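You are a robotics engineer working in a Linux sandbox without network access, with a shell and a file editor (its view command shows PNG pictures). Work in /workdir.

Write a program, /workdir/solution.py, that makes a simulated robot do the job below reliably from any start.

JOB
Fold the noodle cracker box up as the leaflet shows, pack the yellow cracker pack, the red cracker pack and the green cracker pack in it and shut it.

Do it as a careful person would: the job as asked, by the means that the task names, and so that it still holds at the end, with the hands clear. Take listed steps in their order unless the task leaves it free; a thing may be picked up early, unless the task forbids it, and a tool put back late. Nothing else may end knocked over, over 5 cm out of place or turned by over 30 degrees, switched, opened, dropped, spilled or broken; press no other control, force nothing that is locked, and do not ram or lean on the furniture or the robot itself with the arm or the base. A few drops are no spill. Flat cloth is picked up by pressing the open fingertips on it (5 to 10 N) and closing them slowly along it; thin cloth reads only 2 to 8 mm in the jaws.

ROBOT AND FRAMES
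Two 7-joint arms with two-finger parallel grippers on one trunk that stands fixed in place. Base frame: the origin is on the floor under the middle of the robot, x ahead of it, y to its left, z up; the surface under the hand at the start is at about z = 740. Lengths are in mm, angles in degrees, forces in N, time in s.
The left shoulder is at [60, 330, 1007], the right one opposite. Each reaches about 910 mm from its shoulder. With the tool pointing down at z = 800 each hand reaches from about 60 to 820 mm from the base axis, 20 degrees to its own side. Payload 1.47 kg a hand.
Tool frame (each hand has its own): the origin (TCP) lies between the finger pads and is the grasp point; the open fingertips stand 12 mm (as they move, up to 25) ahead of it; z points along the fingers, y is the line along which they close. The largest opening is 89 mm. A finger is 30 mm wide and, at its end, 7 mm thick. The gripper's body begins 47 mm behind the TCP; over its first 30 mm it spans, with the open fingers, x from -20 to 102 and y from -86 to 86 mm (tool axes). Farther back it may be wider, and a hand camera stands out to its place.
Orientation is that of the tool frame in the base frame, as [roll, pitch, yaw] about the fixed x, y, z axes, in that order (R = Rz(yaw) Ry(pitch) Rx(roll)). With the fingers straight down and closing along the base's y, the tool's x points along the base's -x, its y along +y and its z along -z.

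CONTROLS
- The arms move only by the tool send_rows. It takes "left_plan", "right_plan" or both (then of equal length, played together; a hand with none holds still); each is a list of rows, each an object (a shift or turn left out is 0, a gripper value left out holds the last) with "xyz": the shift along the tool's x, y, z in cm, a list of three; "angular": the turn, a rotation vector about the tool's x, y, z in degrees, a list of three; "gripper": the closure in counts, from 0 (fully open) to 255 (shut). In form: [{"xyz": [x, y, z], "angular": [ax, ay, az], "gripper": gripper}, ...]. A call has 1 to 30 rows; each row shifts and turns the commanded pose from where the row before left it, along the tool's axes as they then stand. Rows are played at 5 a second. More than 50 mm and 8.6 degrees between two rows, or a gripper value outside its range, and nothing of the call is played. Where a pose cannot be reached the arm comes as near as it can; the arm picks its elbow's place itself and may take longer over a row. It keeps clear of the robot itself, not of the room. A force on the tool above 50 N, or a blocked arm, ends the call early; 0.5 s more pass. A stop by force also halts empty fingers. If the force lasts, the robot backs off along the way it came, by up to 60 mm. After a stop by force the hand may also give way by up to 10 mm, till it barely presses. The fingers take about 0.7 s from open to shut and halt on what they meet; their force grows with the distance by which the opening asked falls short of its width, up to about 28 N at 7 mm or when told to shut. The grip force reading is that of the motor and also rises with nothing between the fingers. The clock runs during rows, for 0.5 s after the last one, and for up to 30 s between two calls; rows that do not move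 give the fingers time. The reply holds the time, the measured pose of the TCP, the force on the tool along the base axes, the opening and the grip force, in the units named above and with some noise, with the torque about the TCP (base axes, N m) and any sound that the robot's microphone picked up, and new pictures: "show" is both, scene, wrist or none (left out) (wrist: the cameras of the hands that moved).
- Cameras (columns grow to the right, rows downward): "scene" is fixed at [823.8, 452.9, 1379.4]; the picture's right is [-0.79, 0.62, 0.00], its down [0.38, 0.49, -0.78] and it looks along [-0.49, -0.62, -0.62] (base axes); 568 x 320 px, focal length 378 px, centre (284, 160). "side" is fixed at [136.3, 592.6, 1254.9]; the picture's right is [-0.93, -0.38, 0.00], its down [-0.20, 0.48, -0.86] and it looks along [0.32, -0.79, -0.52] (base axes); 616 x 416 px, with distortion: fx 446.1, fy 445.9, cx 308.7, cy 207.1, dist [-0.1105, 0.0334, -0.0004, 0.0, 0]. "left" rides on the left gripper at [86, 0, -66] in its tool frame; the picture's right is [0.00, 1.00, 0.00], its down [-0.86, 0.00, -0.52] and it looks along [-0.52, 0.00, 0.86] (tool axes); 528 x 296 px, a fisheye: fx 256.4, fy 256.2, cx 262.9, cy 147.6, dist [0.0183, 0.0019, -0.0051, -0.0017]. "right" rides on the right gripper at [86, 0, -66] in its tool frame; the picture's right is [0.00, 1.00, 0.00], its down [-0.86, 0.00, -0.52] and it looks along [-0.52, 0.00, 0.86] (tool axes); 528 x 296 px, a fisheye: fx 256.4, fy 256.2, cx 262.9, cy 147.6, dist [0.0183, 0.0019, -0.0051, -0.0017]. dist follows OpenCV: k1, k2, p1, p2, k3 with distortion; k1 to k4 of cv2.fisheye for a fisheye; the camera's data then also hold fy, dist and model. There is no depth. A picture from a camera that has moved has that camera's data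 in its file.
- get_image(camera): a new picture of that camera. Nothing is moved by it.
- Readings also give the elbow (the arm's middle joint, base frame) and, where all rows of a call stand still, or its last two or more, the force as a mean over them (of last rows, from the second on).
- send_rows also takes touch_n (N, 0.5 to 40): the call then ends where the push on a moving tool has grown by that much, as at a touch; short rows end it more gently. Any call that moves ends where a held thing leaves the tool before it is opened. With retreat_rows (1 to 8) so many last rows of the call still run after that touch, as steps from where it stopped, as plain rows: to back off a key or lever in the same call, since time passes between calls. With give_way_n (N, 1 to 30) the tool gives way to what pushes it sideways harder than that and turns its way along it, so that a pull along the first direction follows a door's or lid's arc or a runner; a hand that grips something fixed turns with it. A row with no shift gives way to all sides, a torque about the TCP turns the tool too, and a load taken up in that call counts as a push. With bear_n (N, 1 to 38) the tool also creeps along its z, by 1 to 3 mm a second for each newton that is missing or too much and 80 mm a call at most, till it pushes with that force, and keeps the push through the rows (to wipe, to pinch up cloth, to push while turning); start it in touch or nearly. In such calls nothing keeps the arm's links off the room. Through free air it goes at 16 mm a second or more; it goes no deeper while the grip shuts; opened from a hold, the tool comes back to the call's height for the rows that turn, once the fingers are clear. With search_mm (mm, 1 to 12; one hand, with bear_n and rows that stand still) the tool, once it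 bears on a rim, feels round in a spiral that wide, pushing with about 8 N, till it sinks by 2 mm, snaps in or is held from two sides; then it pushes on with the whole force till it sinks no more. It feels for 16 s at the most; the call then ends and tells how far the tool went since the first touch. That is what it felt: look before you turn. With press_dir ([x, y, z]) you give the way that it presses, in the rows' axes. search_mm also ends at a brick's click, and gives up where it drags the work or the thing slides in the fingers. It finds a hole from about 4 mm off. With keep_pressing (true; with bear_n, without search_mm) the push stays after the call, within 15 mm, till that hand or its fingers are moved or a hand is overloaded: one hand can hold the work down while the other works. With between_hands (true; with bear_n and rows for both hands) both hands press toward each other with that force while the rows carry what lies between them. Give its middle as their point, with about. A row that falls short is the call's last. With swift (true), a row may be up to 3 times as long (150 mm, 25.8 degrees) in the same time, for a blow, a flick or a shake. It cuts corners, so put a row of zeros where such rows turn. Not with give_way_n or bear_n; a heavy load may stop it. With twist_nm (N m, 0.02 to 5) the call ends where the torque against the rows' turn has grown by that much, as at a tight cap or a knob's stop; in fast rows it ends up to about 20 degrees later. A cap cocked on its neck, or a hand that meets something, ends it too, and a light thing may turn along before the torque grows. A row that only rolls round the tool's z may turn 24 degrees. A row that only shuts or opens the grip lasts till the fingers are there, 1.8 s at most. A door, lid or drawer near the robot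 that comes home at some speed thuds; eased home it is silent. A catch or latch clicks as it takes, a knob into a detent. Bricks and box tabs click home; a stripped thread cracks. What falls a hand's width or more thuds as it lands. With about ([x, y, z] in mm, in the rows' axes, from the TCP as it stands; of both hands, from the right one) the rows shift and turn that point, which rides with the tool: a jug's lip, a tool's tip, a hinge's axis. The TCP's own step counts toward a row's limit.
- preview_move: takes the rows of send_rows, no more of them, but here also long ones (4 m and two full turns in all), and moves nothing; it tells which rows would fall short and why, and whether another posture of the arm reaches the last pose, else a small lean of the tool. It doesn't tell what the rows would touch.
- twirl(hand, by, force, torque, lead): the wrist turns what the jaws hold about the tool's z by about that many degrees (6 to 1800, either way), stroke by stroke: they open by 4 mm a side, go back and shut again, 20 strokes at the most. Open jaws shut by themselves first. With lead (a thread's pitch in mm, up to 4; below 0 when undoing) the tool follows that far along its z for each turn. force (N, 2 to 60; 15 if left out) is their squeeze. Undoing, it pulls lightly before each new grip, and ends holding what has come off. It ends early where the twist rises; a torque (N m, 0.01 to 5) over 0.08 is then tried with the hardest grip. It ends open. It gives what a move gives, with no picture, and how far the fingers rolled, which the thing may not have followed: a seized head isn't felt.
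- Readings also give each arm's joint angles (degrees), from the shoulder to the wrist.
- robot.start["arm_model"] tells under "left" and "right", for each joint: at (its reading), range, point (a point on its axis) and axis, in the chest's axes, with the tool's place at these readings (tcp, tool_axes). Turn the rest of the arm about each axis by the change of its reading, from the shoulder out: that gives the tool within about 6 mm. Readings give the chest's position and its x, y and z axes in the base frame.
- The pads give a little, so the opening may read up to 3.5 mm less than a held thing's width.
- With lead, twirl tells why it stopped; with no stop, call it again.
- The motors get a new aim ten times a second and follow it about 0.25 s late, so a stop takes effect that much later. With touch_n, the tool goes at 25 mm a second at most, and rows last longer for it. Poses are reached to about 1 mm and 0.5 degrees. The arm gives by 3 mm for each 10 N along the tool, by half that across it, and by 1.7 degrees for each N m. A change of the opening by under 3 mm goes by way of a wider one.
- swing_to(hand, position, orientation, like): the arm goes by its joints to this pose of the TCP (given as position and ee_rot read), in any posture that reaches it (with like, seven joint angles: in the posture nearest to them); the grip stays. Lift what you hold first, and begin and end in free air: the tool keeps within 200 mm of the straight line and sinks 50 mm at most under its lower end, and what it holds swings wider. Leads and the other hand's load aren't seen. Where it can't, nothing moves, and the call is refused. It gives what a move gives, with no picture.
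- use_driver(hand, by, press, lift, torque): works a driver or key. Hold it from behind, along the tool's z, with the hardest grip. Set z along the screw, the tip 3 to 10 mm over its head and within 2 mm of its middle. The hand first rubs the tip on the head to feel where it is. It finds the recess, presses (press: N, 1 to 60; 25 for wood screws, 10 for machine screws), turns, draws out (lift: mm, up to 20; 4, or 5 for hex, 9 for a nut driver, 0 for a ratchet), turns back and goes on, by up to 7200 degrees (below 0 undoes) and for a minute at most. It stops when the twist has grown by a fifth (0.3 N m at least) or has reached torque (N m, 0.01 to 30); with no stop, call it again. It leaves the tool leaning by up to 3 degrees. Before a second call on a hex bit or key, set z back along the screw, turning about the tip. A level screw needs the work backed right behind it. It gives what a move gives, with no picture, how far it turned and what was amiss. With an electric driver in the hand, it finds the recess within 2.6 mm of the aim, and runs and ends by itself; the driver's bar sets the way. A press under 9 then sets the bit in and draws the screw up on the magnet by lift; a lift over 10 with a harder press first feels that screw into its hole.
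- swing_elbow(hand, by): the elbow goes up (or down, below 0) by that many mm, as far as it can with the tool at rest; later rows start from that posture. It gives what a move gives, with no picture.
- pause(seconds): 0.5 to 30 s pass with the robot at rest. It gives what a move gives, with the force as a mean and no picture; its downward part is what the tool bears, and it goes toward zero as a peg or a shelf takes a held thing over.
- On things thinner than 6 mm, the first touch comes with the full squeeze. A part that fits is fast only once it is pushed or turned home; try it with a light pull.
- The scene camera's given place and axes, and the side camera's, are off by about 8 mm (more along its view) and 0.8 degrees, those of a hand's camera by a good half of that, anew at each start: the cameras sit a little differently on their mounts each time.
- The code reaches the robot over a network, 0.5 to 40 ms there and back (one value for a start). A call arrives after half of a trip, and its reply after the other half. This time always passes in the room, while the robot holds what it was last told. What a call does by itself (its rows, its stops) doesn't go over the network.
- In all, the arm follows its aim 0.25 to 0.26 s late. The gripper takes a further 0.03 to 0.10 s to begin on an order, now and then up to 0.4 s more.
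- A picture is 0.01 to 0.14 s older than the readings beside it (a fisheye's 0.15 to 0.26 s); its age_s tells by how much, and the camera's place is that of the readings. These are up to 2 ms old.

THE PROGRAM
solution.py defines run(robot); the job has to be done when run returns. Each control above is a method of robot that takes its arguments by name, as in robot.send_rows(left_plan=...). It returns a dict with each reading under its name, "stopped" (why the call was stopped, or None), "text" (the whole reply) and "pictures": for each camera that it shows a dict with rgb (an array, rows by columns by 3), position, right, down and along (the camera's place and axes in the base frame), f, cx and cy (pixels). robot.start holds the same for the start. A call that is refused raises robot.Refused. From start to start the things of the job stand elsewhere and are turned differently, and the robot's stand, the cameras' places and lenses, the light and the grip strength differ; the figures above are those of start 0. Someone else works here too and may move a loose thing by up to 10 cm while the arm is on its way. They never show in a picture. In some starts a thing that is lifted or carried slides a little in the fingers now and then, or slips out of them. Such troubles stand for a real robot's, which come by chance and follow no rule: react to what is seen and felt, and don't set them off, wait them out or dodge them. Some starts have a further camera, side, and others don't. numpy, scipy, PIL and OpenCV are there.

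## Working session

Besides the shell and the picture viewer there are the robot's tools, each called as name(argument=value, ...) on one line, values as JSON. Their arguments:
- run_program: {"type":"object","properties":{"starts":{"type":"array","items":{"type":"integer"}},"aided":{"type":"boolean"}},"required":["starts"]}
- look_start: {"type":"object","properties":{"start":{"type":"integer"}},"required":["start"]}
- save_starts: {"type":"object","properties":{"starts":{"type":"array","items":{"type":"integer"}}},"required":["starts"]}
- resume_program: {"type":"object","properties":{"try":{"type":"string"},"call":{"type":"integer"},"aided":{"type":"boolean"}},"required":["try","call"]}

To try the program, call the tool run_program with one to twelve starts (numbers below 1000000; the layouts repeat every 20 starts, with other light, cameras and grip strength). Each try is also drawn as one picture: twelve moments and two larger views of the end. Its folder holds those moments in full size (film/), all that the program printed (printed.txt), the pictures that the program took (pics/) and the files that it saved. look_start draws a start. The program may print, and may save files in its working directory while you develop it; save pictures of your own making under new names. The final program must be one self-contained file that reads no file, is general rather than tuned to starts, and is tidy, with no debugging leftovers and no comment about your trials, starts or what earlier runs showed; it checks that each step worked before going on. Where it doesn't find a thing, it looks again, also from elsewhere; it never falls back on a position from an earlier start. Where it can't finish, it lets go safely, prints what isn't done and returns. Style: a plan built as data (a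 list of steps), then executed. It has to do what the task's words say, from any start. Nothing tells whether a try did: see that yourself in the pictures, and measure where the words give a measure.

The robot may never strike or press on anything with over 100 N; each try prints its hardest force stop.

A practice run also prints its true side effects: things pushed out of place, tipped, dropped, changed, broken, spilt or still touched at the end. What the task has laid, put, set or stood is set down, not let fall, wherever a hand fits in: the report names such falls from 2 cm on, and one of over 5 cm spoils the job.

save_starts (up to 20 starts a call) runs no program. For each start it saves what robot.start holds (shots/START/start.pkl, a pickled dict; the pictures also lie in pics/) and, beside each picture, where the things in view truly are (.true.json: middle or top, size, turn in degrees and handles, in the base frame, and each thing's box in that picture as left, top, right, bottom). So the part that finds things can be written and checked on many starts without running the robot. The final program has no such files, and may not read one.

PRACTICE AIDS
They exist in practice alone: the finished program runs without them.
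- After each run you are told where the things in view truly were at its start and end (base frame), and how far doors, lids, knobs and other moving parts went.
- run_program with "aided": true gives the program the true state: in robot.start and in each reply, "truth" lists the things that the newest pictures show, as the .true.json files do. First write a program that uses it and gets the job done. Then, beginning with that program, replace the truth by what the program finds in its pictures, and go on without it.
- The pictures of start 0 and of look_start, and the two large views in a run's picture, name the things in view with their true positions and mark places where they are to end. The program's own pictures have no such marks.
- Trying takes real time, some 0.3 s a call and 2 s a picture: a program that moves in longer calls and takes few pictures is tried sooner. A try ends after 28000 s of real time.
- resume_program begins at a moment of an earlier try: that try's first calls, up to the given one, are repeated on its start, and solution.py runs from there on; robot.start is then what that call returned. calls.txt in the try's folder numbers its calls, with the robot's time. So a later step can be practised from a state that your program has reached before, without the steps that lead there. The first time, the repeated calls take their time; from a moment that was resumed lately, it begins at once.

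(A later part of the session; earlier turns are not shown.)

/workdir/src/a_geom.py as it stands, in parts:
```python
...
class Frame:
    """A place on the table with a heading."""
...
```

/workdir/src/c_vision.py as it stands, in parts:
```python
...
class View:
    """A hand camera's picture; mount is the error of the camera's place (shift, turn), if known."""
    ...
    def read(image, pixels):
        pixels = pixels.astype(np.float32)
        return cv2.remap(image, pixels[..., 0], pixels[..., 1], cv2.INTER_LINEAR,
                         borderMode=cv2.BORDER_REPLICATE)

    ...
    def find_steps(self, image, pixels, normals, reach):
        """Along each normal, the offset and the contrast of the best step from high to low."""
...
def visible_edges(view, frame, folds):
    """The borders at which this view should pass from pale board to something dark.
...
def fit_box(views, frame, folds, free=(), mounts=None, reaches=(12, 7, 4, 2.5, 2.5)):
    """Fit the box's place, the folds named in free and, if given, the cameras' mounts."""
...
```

```bash
cd /workdir; ls runs | tr '\n' ' '; echo; grep -l . runs/02[4-9]*/log.txt; grep -n "IW\|inner" runs/025_start1/log.txt | head -0; cut -c1-170 runs/025_start1/log.txt | head -40
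```

```text
002_start2 003_start2 004_start2 005_start2 006_start2 007_start2 008_start2 009_start2 010_start2 011_start2 012_start2 013_start2 014_start2 015_start2 016_start1 017_start1 018_start1 019_start1 020_start1 021_start1 022_start1 023_start1 024_start1 025_start1 026_start1 027_start1 028_start1 029_start1 030_start1 031_start1 032_start1 033_start1 034_start1 035_start1 036_start1 037_start1 038_start1 039_start1 040_start1 041_start1 042_start1 043_start0 043_start13 043_start15 044_start14 045_start1 045_start13 045_start16 045_start18 045_start2 045_start8 046_start18 047_start1 047_start13 047_start16 047_start18 047_start2 047_start8 048_start1 048_start13 048_start16 048_start18 048_start2 048_start8 
runs/024_start1/log.txt
runs/025_start1/log.txt
runs/026_start1/log.txt
runs/027_start1/log.txt
runs/028_start1/log.txt
runs/029_start1/log.txt
  4  196s low      L[  0.4 158.4   2.4] F[-0.4 -0.6 -0.1] w70 box[0. 0. 1.]-0/0 RS=82 LS=83 RFE=78 LFE=78 RBE=-35 LBE=-17
  5  197s push     L[ -0.3 151.6   2.6] F[-0.   2.2  0.6] w71 box[0. 0. 1.]-0/0 RS=82 LS=83 RFE=78 LFE=78 RBE=-35 LBE=-17
  6  198s push     L[  0.1 150.7   2.2] F[-0.9  9.2  3.5] w72 box[0. 0. 1.]-0/0 RS=82 LS=83 RFE=78 LFE=78 RBE=-35 LBE=-17
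  7  199s push     L[  0.5 150.2   2. ] F[-1.3 10.9  2. ] w72 box[-0.1 -1.   1. ]-0/0 RS=82 LS=83 RFE=78 LFE=78 RBE=-35 LBE=-17
  8  200s arc      L[  0.4 148.7  13.5] F[0.9 9.7 0.8] w72 box[-0.1 -1.   1. ]-0/0 RS=82 LS=83 RFE=78 LFE=78 FW=3 WT=4 IW=4 RBE=-35 LBE=-17
  9  201s arc      L[  0.4 146.4  18.6] F[-0.6 10.8  1.4] w73 box[ 0.7 -2.1  1. ]-0/0 RS=82 LS=83 RFE=78 LFE=78 FW=3 WT=7 IW=7 RBE=-35 LBE=-17
 10  202s arc      L[  1.  142.2  23.3] F[-1.1 14.9  3. ] w74 box[ 0.6 -3.1  1. ]-0/0 RS=82 LS=83 RFE=78 LFE=78 FW=1 WT=12 IW=11 RBE=-35 LBE=-17
 11  203s arc      L[  1.  138.4  28.8] F[-0.8 15.8  5.9] w74 box[ 0.6 -3.1  1. ]-0/0 RS=82 LS=83 RFE=78 LFE=78 WT=15 IW=18 RBE=-35 LBE=-17
 12  204s arc      L[  1.  133.3  34.7] F[-1.8 14.6  7.6] w74 box[ 0.5 -4.1  1. ]-0/0 RS=82 LS=83 RFE=78 LFE=78 WT=15 IW=28 RBE=-35 LBE=-17
 17  209s low      L[ -0.4 157.9   2.6] F[ 0.4 -0.2  0. ] w70 box[0.1 1.  1. ]-0/0 RS=82 LS=83 RFE=78 LFE=78 WT=1 IW=8 RBE=-35 LBE=-17
 18  210s push     L[ -0.8 151.4   2.4] F[0.1 2.8 1.1] w71 box[0.1 1.  1. ]-0/0 RS=82 LS=83 RFE=78 LFE=78 WT=1 IW=8 RBE=-35 LBE=-17
 19  211s push     L[ -1.  150.6   2.2] F[-0.7  8.4  1.6] w72 box[0.1 1.  1. ]-0/0 RS=82 LS=83 RFE=78 LFE=78 WT=1 IW=8 RBE=-35 LBE=-17
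 20  212s push     L[ -1.  150.2   2.1] F[-3.3 11.5  1.9] w73 box[0.1 1.  1. ]-0/0 RS=82 LS=83 RFE=78 LFE=78 WT=1 IW=8 RBE=-35 LBE=-17
 21  214s second   L[ -0.8 137.2  35. ] F[-1.7  8.2  2.7] w72 box[1.1 0.9 1. ]-0/0 RS=82 LS=83 RFE=78 LFE=78 FW=5 WT=15 IW=26 RBE=-35 LBE=-17
 22  216s up       L[  0.2 108.6  37.5] F[0.5 4.4 2.8] w72 box[1.1 0.9 1. ]-0/0 RS=82 LS=83 RFE=78 LFE=78 FW=4 WT=14 IW=68 RBE=-35 LBE=-17
 23  217s over     L[-0.1 88.3 35.7] F[-0.5  4.1  0.9] w72 box[1.1 0.9 1. ]-0/0 RS=82 LS=83 RFE=78 LFE=78 FW=7 WT=14 IW=105 RBE=-35 LBE=-17
 24  220s over     L[ 0.  80.6 20.2] F[-0.4  3.1  2.8] w71 box[1.1 0.9 1. ]-0/0 RS=82 LS=83 RFE=78 LFE=78 WT=12 IW=138 RBE=-35 LBE=-17
 25  222s off      L[ -0.6 136.7  77. ] F[-0.7  0.5  0.2] w70 box[1.1 0.9 1. ]-0/0 RS=82 LS=83 RFE=78 LFE=78 FW=1 WT=4 IW=74 RBE=-35 LBE=-17
 29  226s pinch    L[ -0.7 141.6  19.6] F[ 0.  -1.1  0.4] w3 box[0. 0. 1.]-0/0 RS=82 LS=83 RFE=78 LFE=78 FW=1 WT=5 IW=84 RBE=-35 LBE=-17
 30  229s pull     L[ -0.5 111.2  64.3] F[-1.2  3.8 -1.5] w3 box[0. 0. 2.]-0/1 RS=83 LS=82 RFE=83 LFE=82 FW=55 WT=4 IW=51 RBE=-35 LBE=-17 BW=1
 31  231s let go   L[  0.  131.4  46.8] F[ 0.1  0.1 -0. ] w70 box[0. 0. 1.]-0/0 RS=83 LS=82 RFE=78 LFE=78 FW=24 WT=3 IW=65 RBE=-35 LBE=-17
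 32  233s behind   L[ -0.6 111.8  19.2] F[1.  0.2 0.2] w70 box[0. 0. 1.]-0/0 RS=83 LS=82 RFE=78 LFE=78 FW=24 WT=3 IW=65 RBE=-35 LBE=-17
 33  235s up       L[ 0.5 57.7 38.6] F[0.2 3.9 0.4] w70 box[0. 0. 1.]-0/0 RS=82 LS=80 RFE=88 LFE=88 FW=84 WT=3 IW=65 RBE=-35 LBE=-17
 35  238s lean     L[-0.3 66.  60.4] F[-0.2  3.3 -1.2] w73 box[0. 0. 1.]-0/0 RS=82 LS=80 RFE=88 LFE=88 FW=81 WT=3 IW=65 RBE=-35 LBE=-17
 36  239s roll160  L[-0.3 68.3 50.1] F[-1.   3.4  0.8] w57 box[0. 0. 1.]-0/0 RS=82 LS=80 RFE=88 LFE=88 FW=84 WT=4 IW=75 RBE=-35 LBE=-17
 37  240s roll180  L[ 0.  66.1 41.6] F[ 1.   3.3 -0.2] w54 box[0. 0. 1.]-0/0 RS=82 LS=80 RFE=89 LFE=88 FW=85 WT=4 IW=86 RBE=-35 LBE=-17
    (held-thing stop, going on)
 39  242s roll200  L[ 0.1 64.8 34.6] F[-1.4  5.2  2.8] w51 box[0. 0. 1.]-0/0 RS=82 LS=80 RFE=89 LFE=89 FW=87 WT=3 IW=74 RBE=-35 LBE=-17
 40  243s roll220  L[ 0.  67.  30.4] F[-1.1  7.6  9.7] w47 box[0. 0. 1.]-0/0 RS=82 LS=80 RFE=89 LFE=89 FW=86 WT=1 IW=87 RBE=-35 LBE=-17
 41  244s roll235  L[ 0.1 67.2 29.3] F[-1.3  3.6 13.6] w47 box[0. 0. 1.]-0/0 RS=82 LS=80 RFE=89 LFE=89 FW=87 IW=89 RBE=-35 LBE=-17
 42  245s roll248  L[ 0.1 71.  29.2] F[-1.8  3.5 14.2] w47 box[0. 0. 1.]-0/0 RS=82 LS=80 RFE=88 LFE=88 FW=83 WT=2 IW=92 RBE=-35 LBE=-17
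 43  246s roll258  L[ 0.1 74.3 28.4] F[-1.5  4.5 14.7] w47 box[0. 0. 1.]-0/0 RS=82 LS=80 RFE=87 LFE=87 FW=79 WT=4 IW=93 RBE=-35 LBE=-17
 44  246s roll265  L[ 0.1 77.8 27.5] F[-1.4  4.4 12.8] w47 box[0. 0. 1.]-0/0 RS=82 LS=80 RFE=87 LFE=86 FW=75 WT=5 IW=97 RBE=-35 LBE=-17
 45  247s roll270  L[ 0.2 79.3 27.1] F[-0.1  3.3 10.4] w47 box[0. 0. 1.]-0/0 RS=82 LS=80 RFE=86 LFE=86 FW=74 WT=5 IW=98 RBE=-35 LBE=-17
 47  248s squeeze  L[ 0.1 78.5 27.3] F[-1.7  5.2 14.1] w47 box[0. 0. 1.]-0/0 RS=82 LS=80 RFE=86 LFE=86 FW=75 WT=5 IW=98 RBE=-35 LBE=-17
```

```bash
cd /workdir; sed -n '/^## 5/,/^!!/p' runs/048_start18/log.txt | sed -E 's/ NBE.*FBE.-[0-9]+//' | cut -c1-130;  sed -n '/^## 6/,/^!!/p' runs/048_start13/log.txt | sed -E 's/ NBE.*FBE.-[0-9]+//' | cut -c1-130; cat dev/vt.py
```

```text
## 5 turn in the far front ear call 128 t 211 frame [ 391. -239.  740.] 7.0 box[0. 0.]0 NS=94 FS=95 NFE=-44 FFE=-42
129  213 let_go:935       R[-49.   -6.7  32.5] F[0.3 1.  0.3] w0 box[0. 0.]0 NS=94 FS=95 NFE=-44 FFE=-42
130  214 let_go:936       R[-48.8  -5.7 100.2] F[-0.5  0.8 -0.3] w0 box[0. 0.]0 NS=94 FS=95 NFE=-44 FFE=-42
131  217 clear_hands:941  L[ -0.2 130.1 149.2] F[-0.2 -0.3  0.7] w0 R[ -21.8 -249.7  150.6] F[-0.1 -1.1 -0.3] w0 box[0. 0.]0 NS=94
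132  219 hold_down:950    L[123.8  84.6 125.9] F[0.1 0.4 0.5] w60 box[0. 0.]0 NS?94 FS=95 NFE?-44 FFE=-42
133  221 hold_down:953    R[ 18.2 -56.5  64.5] F[-0.4  0.1 -0.8] w0 box[0. 0.]0 NS=94 FS=95 NFE?-44 FFE=-42
134  224 hold_down:954    R[ 15.3 -59.   12.2] F[-0.3 -0.5 -0.4] w0 box[0. 0.]0 NS=94 FS=95 NFE?-44 FFE=-42
135  224 hold_down:955    R[ 15.4 -59.3  12.4] F[-0.2  0.1  0. ] w0 box[0. 0.]0 NS=94 FS=95 NFE?-44 FFE=-42
136  225 hold_down:955    R[ 15.2 -57.8  10.3] F[-0.  -0.4 -0.4] w0 box[0. 0.]0 NS=94 FS=95 NFE?-44 FFE=-42
137  228 keep_pressi:683  R[ 16.2 -58.    5.2] F[-4.1  3.4 23.5] w0 box[ 1.  -0.1]0 NS=94 FS=95 NFE?-44 FFE=-42
138  229 find_box:886     L[124.9  85.2 125.3] F[-0.7  0.1  0.6] w60 box[ 1.  -0.1]0 NS=94 FS=95 NFE?-44 FFE=-42
  V17 l share 0.80 n189 0.1s doubt[0.3 0.6 0.1] err[-1.1 -0.2]0.3 FBE-41(-42) FFE-41(-42) FS93(95) NFE-43
140  231 fold_ear:1132    L[138.  78.  63.] F[ 0.9 -0.2  0. ] w59 box[1.1 0.1]-0 NS=94 FS=95 NFE?-44 FFE=-42
141  232 fold_ear:1132    L[135.9  76.8  63.9] F[-0.6  0.3 -0.1] w59 box[1.1 0.1]1 NS=94 FS=95 NFE?-44 FFE=-42
142  238 fold_ear:1133    L[94.6 58.4 23.7] F[0.9 0.4 0.7] w13 box[-7.1 -8.9]6 NS=94 FS=121 NFE?-44 FFE=-7 FW=1 WT=1 IW=1
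143  240 fold_ear:1135    L[89.7 58.8 85.9] F[-0.2 -1.4 -1.2] w19 box[-6.1 -9. ]6 NS=94 FS=95 NFE?-44 FFE=-7 FW=1 WT=1 IW=1
144  240 find_box:886     L[90. 59. 99.] F[ 0.3 -0.3  1. ] w19 box[-6. -8.]6 NS=94 FS=95 NFE?-44 FFE=-7 FW=1 WT=1 IW=1
145  244 find_box:886     L[124.8  84.1 126.2] F[-0.4  0.7  0. ] w60 box[-6. -8.]6 NS=94 FS=95 NFE?-44 FFE=-7 FW=1 WT=1 IW?1
  V18 l share 0.72 n194 0.4s doubt[0.3 0.6 0.1] err[-0.   0.2]-0.3 FBE-40(-41) FFE*-8(-7) FS93(95) NFE-43
!! Could not turn in the far front ear: the far front ear stands at -8 degrees only.
## 6 turn in the near front ear call 144 t 215 frame [ 387.1 -215.9  739.8] 9.8 box[ 1.7 -1.4]0 NS=95 FS=84 NFE?-44 FFE=89 WT=1 IW
145  217 find_box:886     L[-124.    85.9  126.5] F[0.9 0.5 0.3] w60 box[ 1.7 -1.4]0 NS=95 FS=84 NFE=-44 FFE=89 WT=1 IW?1
  V19 l share 0.91 n128 0.1s doubt[0.4 0.6 0.1] err[ 0.8 -0.1]0.2 NBE-43(-44) NFE-43(-44) NS94(95)
147  220 fold_ear:1132    L[-135.8   75.5   63. ] F[-0.2  0.5 -0.1] w59 box[-0.8  0.1]-0 NS=95 FS=84 NFE=-44 FFE=89 WT=1 IW=1
148  221 fold_ear:1132    L[-136.2   76.8   64.1] F[ 0.1 -0.3 -0.6] w59 box[-0.8  0.1]-0 NS=95 FS=84 NFE=-44 FFE=89 WT=1 IW=1
149  227 fold_ear:1133    L[-95.   59.   23.9] F[-0.8  0.3  0.1] w14 box[ 16.8 -15.2]-4 NS=104 FS=84 NFE=-9 FFE=89 FW=1 IW=1
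150  229 fold_ear:1135    L[-89.5  58.6  86.5] F[-0.3  0.1 -0.4] w17 box[ 16.8 -15.2]-4 NS=95 FS=84 NFE=-9 FFE=89 FW=1 IW=1
151  229 find_box:886     L[-90.   58.1 100.2] F[ 0.4 -0.2 -0.6] w17 box[ 17.  -14.2]-4 NS=95 FS=84 NFE=-9 FFE=89 FW=1 IW=1
152  232 find_box:886     L[-125.6   86.3  125.6] F[-0.1 -0.4 -0.7] w60 box[ 16.  -14.1]-4 NS=95 FS=84 NFE=-9 FFE=89 FW=1 IW?1
  V20 l share 0.84 n83 0.4s doubt[0.4 0.8 0.1] err[-0.4 -0.6]-0.3 NBE-43(-44) NFE*-11(-9) NS95(95)
!! Could not turn in the near front ear: the near front ear stands at -11 degrees only.
import sys,pickle,glob,time
exec(''.join(open('/workdir/src/'+f).read() for f in ('a_geom.py','b_model.py','c_vision.py')))
np.set_printoptions(suppress=True,precision=2,linewidth=200)
TN={'right side':'near side','left side':'far side','right front ear':'near front ear','left front ear':'far front ear','right back ear':'near back ear','left back ear':'far back ear','right lid wing':'near wing','left lid wing':'far wing','lid flap':'flap','front wall':'front wall','wall top':'wall top','inner wall':'inner wall','back wall':'back wall','lid':'lid'}
def tipz(w): return 24.6-54.4+np.sqrt(55**2-(w/2-8.5)**2)
def blobs(rep,own):
    out=[]
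    for h in ('left','right'):
        p=vec(*rep[h+'_position']); R=Rotation.from_euler('xyz',rep[h+'_ee_rot'],degrees=True).as_matrix(); w=rep[h+'_grip_width']; t=tipz(w)
        L=[((0,s*(w/2+y),t-z),r) for s in (1,-1) for y,z,r in ((4,8,18),(8,28,22),(12,55,28))]+[((0,0,-75),45)]
        if h!=own: L+=[((86,0,-80),42),((0,0,-140),65),((0,0,-220),75),((0,0,-300),90)]
        out+=[(p+R@vec(*c),r) for c,r in L]
    return out
def load(run):
    D=pickle.load(open(glob.glob(f'/workdir/runs/{run}*')[0]+'/log.pkl','rb')); out=[]; folds={n:0. for n in PANELS}; fr=None; rep=None; k=0
    for p in D['pics']:
        while k<p['n']:
            r=D['hist'][k]; k+=1
            if 'left_position' in r: rep=r
            for t in r.get('truth',[]):
                n=t['name'].replace('noodle cracker box ','')
                if n in TN and 'now' in t: folds[TN[n]]=t['now']
                if t['name']=='noodle cracker box': fr=Frame(*t['centre'][:2],740,t['yaw']%360-180)
        if p['cam'] in('left','right') and rep: out.append((View(p['cam'],p,blobs(rep,p['cam']),np.zeros(6)),fr,dict(folds)))
    return out
def draw(v,fr,folds,sc=1.5):
    im=cv2.resize(v.picture['rgb'],None,fx=sc,fy=sc,interpolation=cv2.INTER_CUBIC)
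    pa,lo,px,no=visible_edges(v,fr,folds)
    if len(px):
        off,c=v.find_steps(v.green,px,no,2.5)
        for p,o,k in zip(px,off,c): cv2.circle(im,tuple(int(round(a*4)) for a in (p+0.5)*sc-0.5),5,(0,255,0) if abs(o)<1.2 and k>0.12 else (255,0,0),-1,cv2.LINE_AA,2)
    return im
def sheet(ims,k=2):
    while len(ims)%k: ims.append(ims[0]*0)
    cv2.imwrite('/workdir/pics/v.png',np.vstack([np.hstack(ims[i:i+k]) for i in range(0,len(ims),k)])[...,::-1])
```

```bash
cd /workdir; cat > dev/vt.py <<'P'
import sys,pickle,glob,time
exec(''.join(open('/workdir/src/'+f).read() for f in ('a_geom.py','b_model.py','c_vision.py')))
np.set_printoptions(suppress=True,precision=2,linewidth=200)
def load(run):
    "views of runs/<run>: dicts with view, F (believed frame), T (true frame), tf (true folds)"
    out=pickle.load(open(glob.glob(f'/workdir/runs/{run}')[0]+'/log.pkl','rb'))['views']
    for i,d in enumerate(out):
        p=dict(d['picture']); p['rgb']=cv2.imdecode(p['rgb'],1); d['view']=View(d['hand'],p,d['blobs'],d['mount']); d['i']=i; d['run']=run
        d['F']=Frame(*d['frame']); d['T']=d['tframe'] and Frame(*d['tframe'][:2],d['frame'][2],d['tframe'][3]); d['tf']={**d['folds'],**d['tfolds']}
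    return out
def draw(v,fr,folds,sc=1.5,text='',dots=True):
    im=cv2.resize(v.picture['rgb'],None,fx=sc,fy=sc,interpolation=cv2.INTER_CUBIC)
    pa,lo,px,no=visible_edges(v,fr,folds)
    if len(px) and dots:
        off,c=v.find_steps(v.green,px,no,2.5)
        for p,o,k in zip(px,off,c): cv2.circle(im,tuple(int(round(a*4)) for a in (p+0.5)*sc-0.5),5,(0,255,0) if abs(o)<1.2 and k>0.12 else (255,0,0),-1,cv2.LINE_AA,2)
    cv2.putText(im,text,(5,18),0,0.6,(0,255,255),2)
    return im
def sheet(ims,k=2):
    while len(ims)%k: ims.append(ims[0]*0)
    cv2.imwrite('/workdir/pics/v.png',np.vstack([np.hstack(ims[i:i+k]) for i in range(0,len(ims),k)])[...,::-1])
def show(*items,sc=1.4,k=2,dots=True):
    ims=[]; C={}
    for run,i in items:
        d=C.setdefault(run,None) or load(run); C[run]=d; d=d[i]
        f=fit_box([d['view']],d['T'],d['tf'],(),reaches=(4,2.5,2.5))
        ims.append(draw(d['view'],f.frame,d['tf'],sc,f'{run} V{i}',dots))
    sheet(ims,k)
P
python3 -c "
exec(open('dev/vt.py').read())
show(('048_start1',12),('048_start1',15),('048_start1',17),('048_start2',25),('048_start1',26),('048_start18',15))"; grep -h "  V.*share" runs/048_start{1,8,16}/log.txt | cut -c1-150 | sed 's/doubt\[[^]]*\]//' | grep -E "FE\*"
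```

```text
  V12 r share 0.82 n123 0.8s  err[1.7 1.7]0.6 NBE*0(-44)! NFE*20(-44)! NS*94(95) BAD
  V15 l share 0.82 n176 0.7s  err[-0.3 -2.8]1.0 FBE*-41(-41) FFE*-5(-41)! FS*92(93) NFE-44(-44) NS91(95) BAD
  V17 l share 0.76 n214 0.4s  err[ 0.3 -0.3]0.6 FBE-40(-41) FFE*-2(88)! FS88(89) NFE-43 NS93(95) BAD
  V19 l share 0.93 n99 0.5s  err[-0.1  2.4]0.6 NBE-43(-44) NFE*12(12) NS90(91)
  V23 l share 0.89 n118 0.4s  err[-1.1  1.7]0.6 NBE-44(-44) NFE*88(89) NS85(85)
  V13 r share 0.71 n128 0.7s  err[ 0.7 -1.4]-0.2 NBE*0(-42)! NFE*16(-42)! NS*92(92) BAD
  V16 l share 0.87 n191 0.8s  err[-0.6 -0.1]0.4 FBE*-41(-42) FFE*112(-42)! FS*93(93) BAD
  V18 l share 0.82 n226 0.4s  err[-0.6 -0.2]-0.4 FBE-41(-41) FFE*-3(86)! FS88(89) NFE-41 NS90(92) BAD
  V20 l share 0.84 n128 0.4s  err[0.5 0.9]-0.0 NBE-41(-42) NFE*88(89) NS82(83)
  V16 r share 0.73 n118 0.8s  err[-0.7 -1.2]-0.0 NBE*0(-44)! NFE*24(-44)! NS*94(95) BAD
  V19 l share 0.94 n161 0.8s  err[-0.1  0.5]0.4 FBE*-41(-41) FFE*100(-41)! FS*93(93) NFE-45(-44) NS91(95) BAD
  V21 l share 0.79 n177 0.4s  err[-0.2  0.8]0.2 FBE-40(-41) FFE*88(89) FS82(82) NFE-44 NS93(95)
  V23 l share 0.79 n70 0.5s  err[0.6 0.3]-0.3 NBE-44(-44) NFE*52(5)! NS95(94) BAD
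  V27 l share 0.80 n123 0.4s  err[-0.4  0.6]-0.1 NBE-43(-44) NFE*96(87)! NS86(86) BAD
```

View /workdir/pics/v.png

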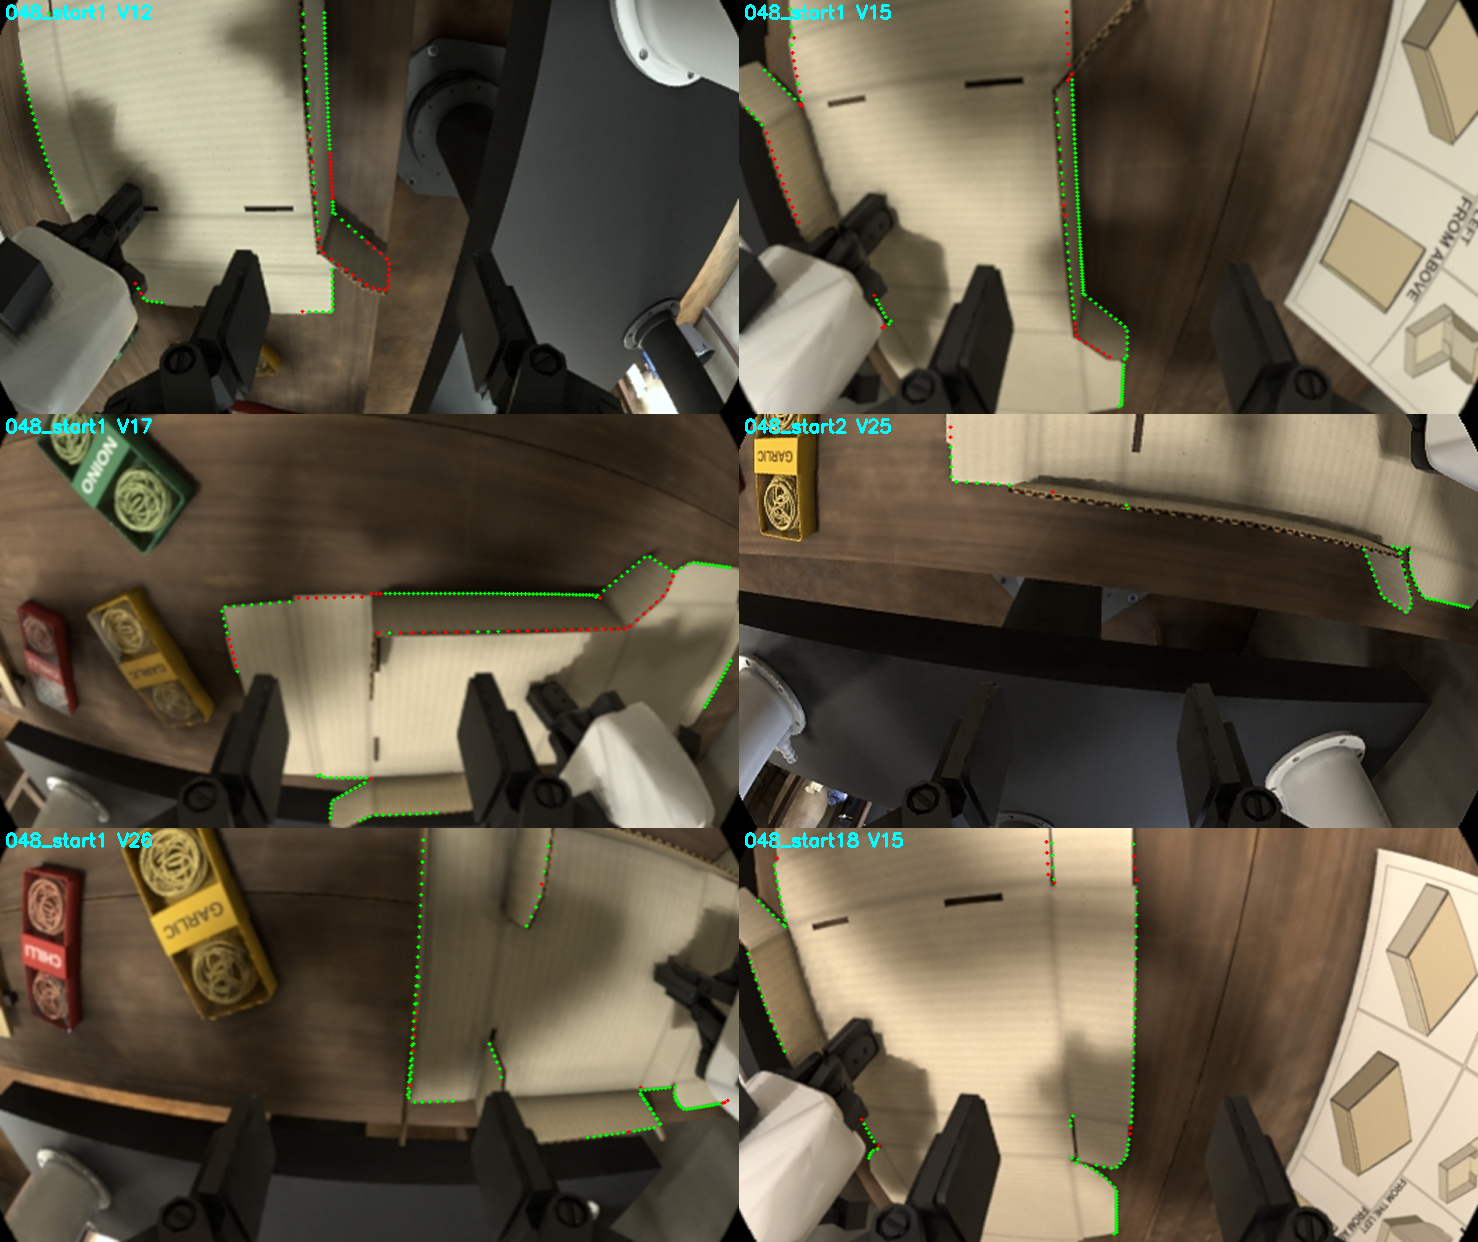

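```bash
cd /workdir
grep -h -B1 -A1 "fold_ear:1133" runs/048_start{1,8,16,2}/log.txt | grep -v '^--' | sed -E 's/ (FW|WT|IW|NBE|FBE).-?[0-9]+//g' | cut -c1-120
```

```text
126  182 fold_ear:1132    L[139.6  76.6  61.8] F[ 0.4  0.3 -0.1] w59 box[1.  0.4]-1 NS=95 FS=93 NFE?-44 FFE=-41
127  188 fold_ear:1133    L[96.6 58.5 22.5] F[ 0.3  0.4 -0.1] w14 box[ 0.9 -0.6]0 NS=95 FS=90 NFE?-44 FFE=164
128  190 fold_ear:1135    L[94.2 58.8 84.9] F[ 0.1 -0.2  0.6] w18 box[ 0.9 -0.6]0 NS=95 FS=89 NFE?-44 FFE=88
135  199 fold_ear:1132    L[-135.9   77.3   64.2] F[-0.1 -0.4  0.3] w58 box[ 2.3 -0.2]-1 NS=95 FS=89 NFE=-44 FFE=88
136  206 fold_ear:1133    L[-95.6  66.3  19.1] F[-2.2 12.  -1.1] w13 box[ 18.1 -33.6]0 NS=92 FS=89 NFE=51 FFE=88
137  207 fold_ear:1135    L[-89.6  59.4  86.9] F[1.6 0.9 0.7] w19 box[ 18.2 -32.6]0 NS=91 FS=89 NFE=12 FFE=88
165  248 fold_ear:1132    L[-140.4   77.1   62.5] F[-0.5 -0.4 -0.1] w59 box[ 0.7 -1.7]-1 NS=90 FS=89 NFE=12 FFE=88
166  255 fold_ear:1133    L[-96.6  59.1  24.8] F[ 0.1 -0.   0.1] w14 box[ 0.7 -1.7]-1 NS=87 FS=89 NFE=165 FFE=88
167  257 fold_ear:1135    L[-96.1  57.9  87.9] F[ 1.4 -0.2  0. ] w18 box[ 0.7 -1.7]-1 NS=85 FS=89 NFE=89 FFE=88
134  195 fold_ear:1132    L[139.   77.2  62.5] F[-0.1 -1.   0.2] w59 box[ 0.4 -1. ]-0 NS=92 FS=93 NFE?-42 FFE=-42
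135  201 fold_ear:1133    L[95.7 58.5 23.9] F[-0.6  0.4 -0. ] w14 box[ 0.4 -1. ]1 NS=92 FS=90 NFE?-42 FFE=164
136  202 fold_ear:1135    L[91.7 58.3 86.7] F[-0.1  0.5 -0.5] w18 box[ 0.4 -1. ]1 NS=92 FS=89 NFE?-42 FFE=86
143  213 fold_ear:1132    L[-138.6   77.5   62.2] F[ 0.2 -0.1  0.3] w59 box[-0.7 -0.6]0 NS=92 FS=89 NFE=-42 FFE=86
144  219 fold_ear:1133    L[-96.2  58.8  23. ] F[0.1 0.6 0.1] w14 box[ 4.8 -4.4]-2 NS=84 FS=89 NFE=170 FFE=86
145  221 fold_ear:1135    L[-93.3  58.4  84.5] F[0.2 0.1 0.3] w18 box[ 4.8 -4.4]-2 NS=83 FS=89 NFE=89 FFE=86
143  208 fold_ear:1132    L[138.7  77.   62.9] F[ 0.  -0.7  0.7] w59 box[ 0.9 -1. ]1 NS=95 FS=93 NFE?-44 FFE=-41
144  214 fold_ear:1133    L[95.3 58.1 24.1] F[-0.5 -0.1  0.4] w14 box[-3.7 -6.5]3 NS=95 FS=84 NFE?-44 FFE=169
145  216 fold_ear:1135    L[92.5 58.2 87.1] F[-1.1  0.7 -1. ] w18 box[-3.7 -6.5]3 NS=95 FS=82 NFE?-44 FFE=89
152  225 fold_ear:1132    L[-135.3   77.4   64.3] F[-0.2 -0.1 -0.2] w58 box[ 0.  -0.2]-0 NS=95 FS=82 NFE=-44 FFE=89
153  232 fold_ear:1133    L[-95.5  58.2  23.2] F[-2.7  1.4  0.4] w14 box[ 19.8 -21.7]-3 NS=97 FS=85 NFE=19 FFE=89
154  233 fold_ear:1135    L[-89.   58.1  86.5] F[-0.5 -0.8  0.7] w18 box[ 19.9 -20.7]-3 NS=94 FS=85 NFE=5 FFE=89
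182  276 fold_ear:1132    L[-139.7   77.    61.7] F[0.4 0.3 0.1] w59 box[ 0.3 -0.6]-0 NS=90 FS=85 NFE=5 FFE=89
183  282 fold_ear:1133    L[-96.7  57.6  24.1] F[0.5 0.4 0.3] w14 box[ 0.2 -1.6]-0 NS=88 FS=85 NFE=165 FFE=89
184  283 fold_ear:1135    L[-96.6  58.9  86.7] F[1.1 0.  0.1] w18 box[ 0.2 -1.6]-0 NS=86 FS=85 NFE=87 FFE=89
192  271 fold_ear:1132    L[138.9  77.4  62.9] F[-0.3  0.3  0. ] w58 box[-0.5 -1.6]-0 NS=95 FS=93 NFE?-44 FFE=-42
193  278 fold_ear:1133    L[96.4 58.6 23.3] F[-0.3  0.2 -0.3] w14 box[-0.5 -1.6]-0 NS=95 FS=90 NFE?-44 FFE=165
194  279 fold_ear:1135    L[93.3 58.9 85.4] F[ 0.7  0.7 -0.5] w18 box[-0.5 -1.6]-0 NS=95 FS=87 NFE?-44 FFE=90
201  289 fold_ear:1132    L[-135.4   77.6   64.1] F[-0.1 -0.3  0.7] w59 box[ 0.1 -0.6]-0 NS=95 FS=87 NFE=-44 FFE=90
202  295 fold_ear:1133    L[-94.6  59.3  21.8] F[-2.5  1.2  0.6] w14 box[ 17.6 -21.9]-4 NS=100 FS=87 NFE=16 FFE=89
203  296 fold_ear:1135    L[-89.   58.9  85. ] F[-0.3 -1.1  0.2] w18 box[ 17.7 -20.9]-4 NS=96 FS=87 NFE=4 FFE=89
231  338 fold_ear:1132    L[-141.1   77.    60.7] F[ 0.3 -0.2  0.4] w59 box[-0.  -1.5]-0 NS=90 FS=87 NFE=4 FFE=89
232  345 fold_ear:1133    L[-97.1  57.9  24.2] F[0.5 0.2 0. ] w14 box[-0.  -1.5]-0 NS=87 FS=87 NFE=165 FFE=89
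233  346 fold_ear:1135    L[-98.7  58.   86.3] F[-0.1  0.5  0.4] w18 box[-0.  -1.5]-0 NS=87 FS=87 NFE=90 FFE=89
```

```bash
cd /workdir; wc -l src/*.py dev/wrap.py
```

```text
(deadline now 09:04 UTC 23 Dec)
flap 172+4s -> rest 100; wing 159+3s -> 93. reverse bending >14deg loses set. 033 call 340 = wings 93/97 + flap 100, flat. Pushing the lid corner with virgin BW folds LID only (BW 16). -> raise BW by pinching the near wing.
wing pinch raise works (e21; BW rest 36). box shoots away if unbraced at phi=65 -> L must press on front wall's top corner all the way. 036 call 360 = BW creased, R behind lid, L pinching
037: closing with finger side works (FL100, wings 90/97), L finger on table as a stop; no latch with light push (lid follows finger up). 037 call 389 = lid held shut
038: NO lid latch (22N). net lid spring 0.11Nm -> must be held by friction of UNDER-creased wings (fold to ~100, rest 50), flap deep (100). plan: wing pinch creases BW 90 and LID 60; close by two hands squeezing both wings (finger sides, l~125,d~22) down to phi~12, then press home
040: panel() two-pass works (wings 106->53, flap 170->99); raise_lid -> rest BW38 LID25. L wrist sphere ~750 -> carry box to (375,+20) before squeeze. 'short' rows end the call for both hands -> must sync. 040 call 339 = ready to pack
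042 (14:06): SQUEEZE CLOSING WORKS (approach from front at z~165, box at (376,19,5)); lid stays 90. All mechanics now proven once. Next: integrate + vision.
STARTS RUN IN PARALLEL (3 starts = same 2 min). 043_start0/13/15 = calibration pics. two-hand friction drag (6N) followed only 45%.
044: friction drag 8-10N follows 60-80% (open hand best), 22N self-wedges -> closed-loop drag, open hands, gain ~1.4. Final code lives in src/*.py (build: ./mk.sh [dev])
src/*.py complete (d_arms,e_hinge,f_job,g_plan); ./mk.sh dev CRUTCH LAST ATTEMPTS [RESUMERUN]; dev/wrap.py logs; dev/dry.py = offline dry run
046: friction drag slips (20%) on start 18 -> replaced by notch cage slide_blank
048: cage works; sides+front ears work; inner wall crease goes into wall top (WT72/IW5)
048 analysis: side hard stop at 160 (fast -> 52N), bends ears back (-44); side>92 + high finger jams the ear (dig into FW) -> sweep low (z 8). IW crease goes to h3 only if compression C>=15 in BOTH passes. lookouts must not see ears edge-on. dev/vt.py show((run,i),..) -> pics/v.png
   87 src/a_geom.py
  111 src/b_model.py
  300 src/c_vision.py
  205 src/d_arms.py
  111 src/e_hinge.py
  603 src/f_job.py
   56 src/g_plan.py
  117 dev/wrap.py
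 1590 total
```

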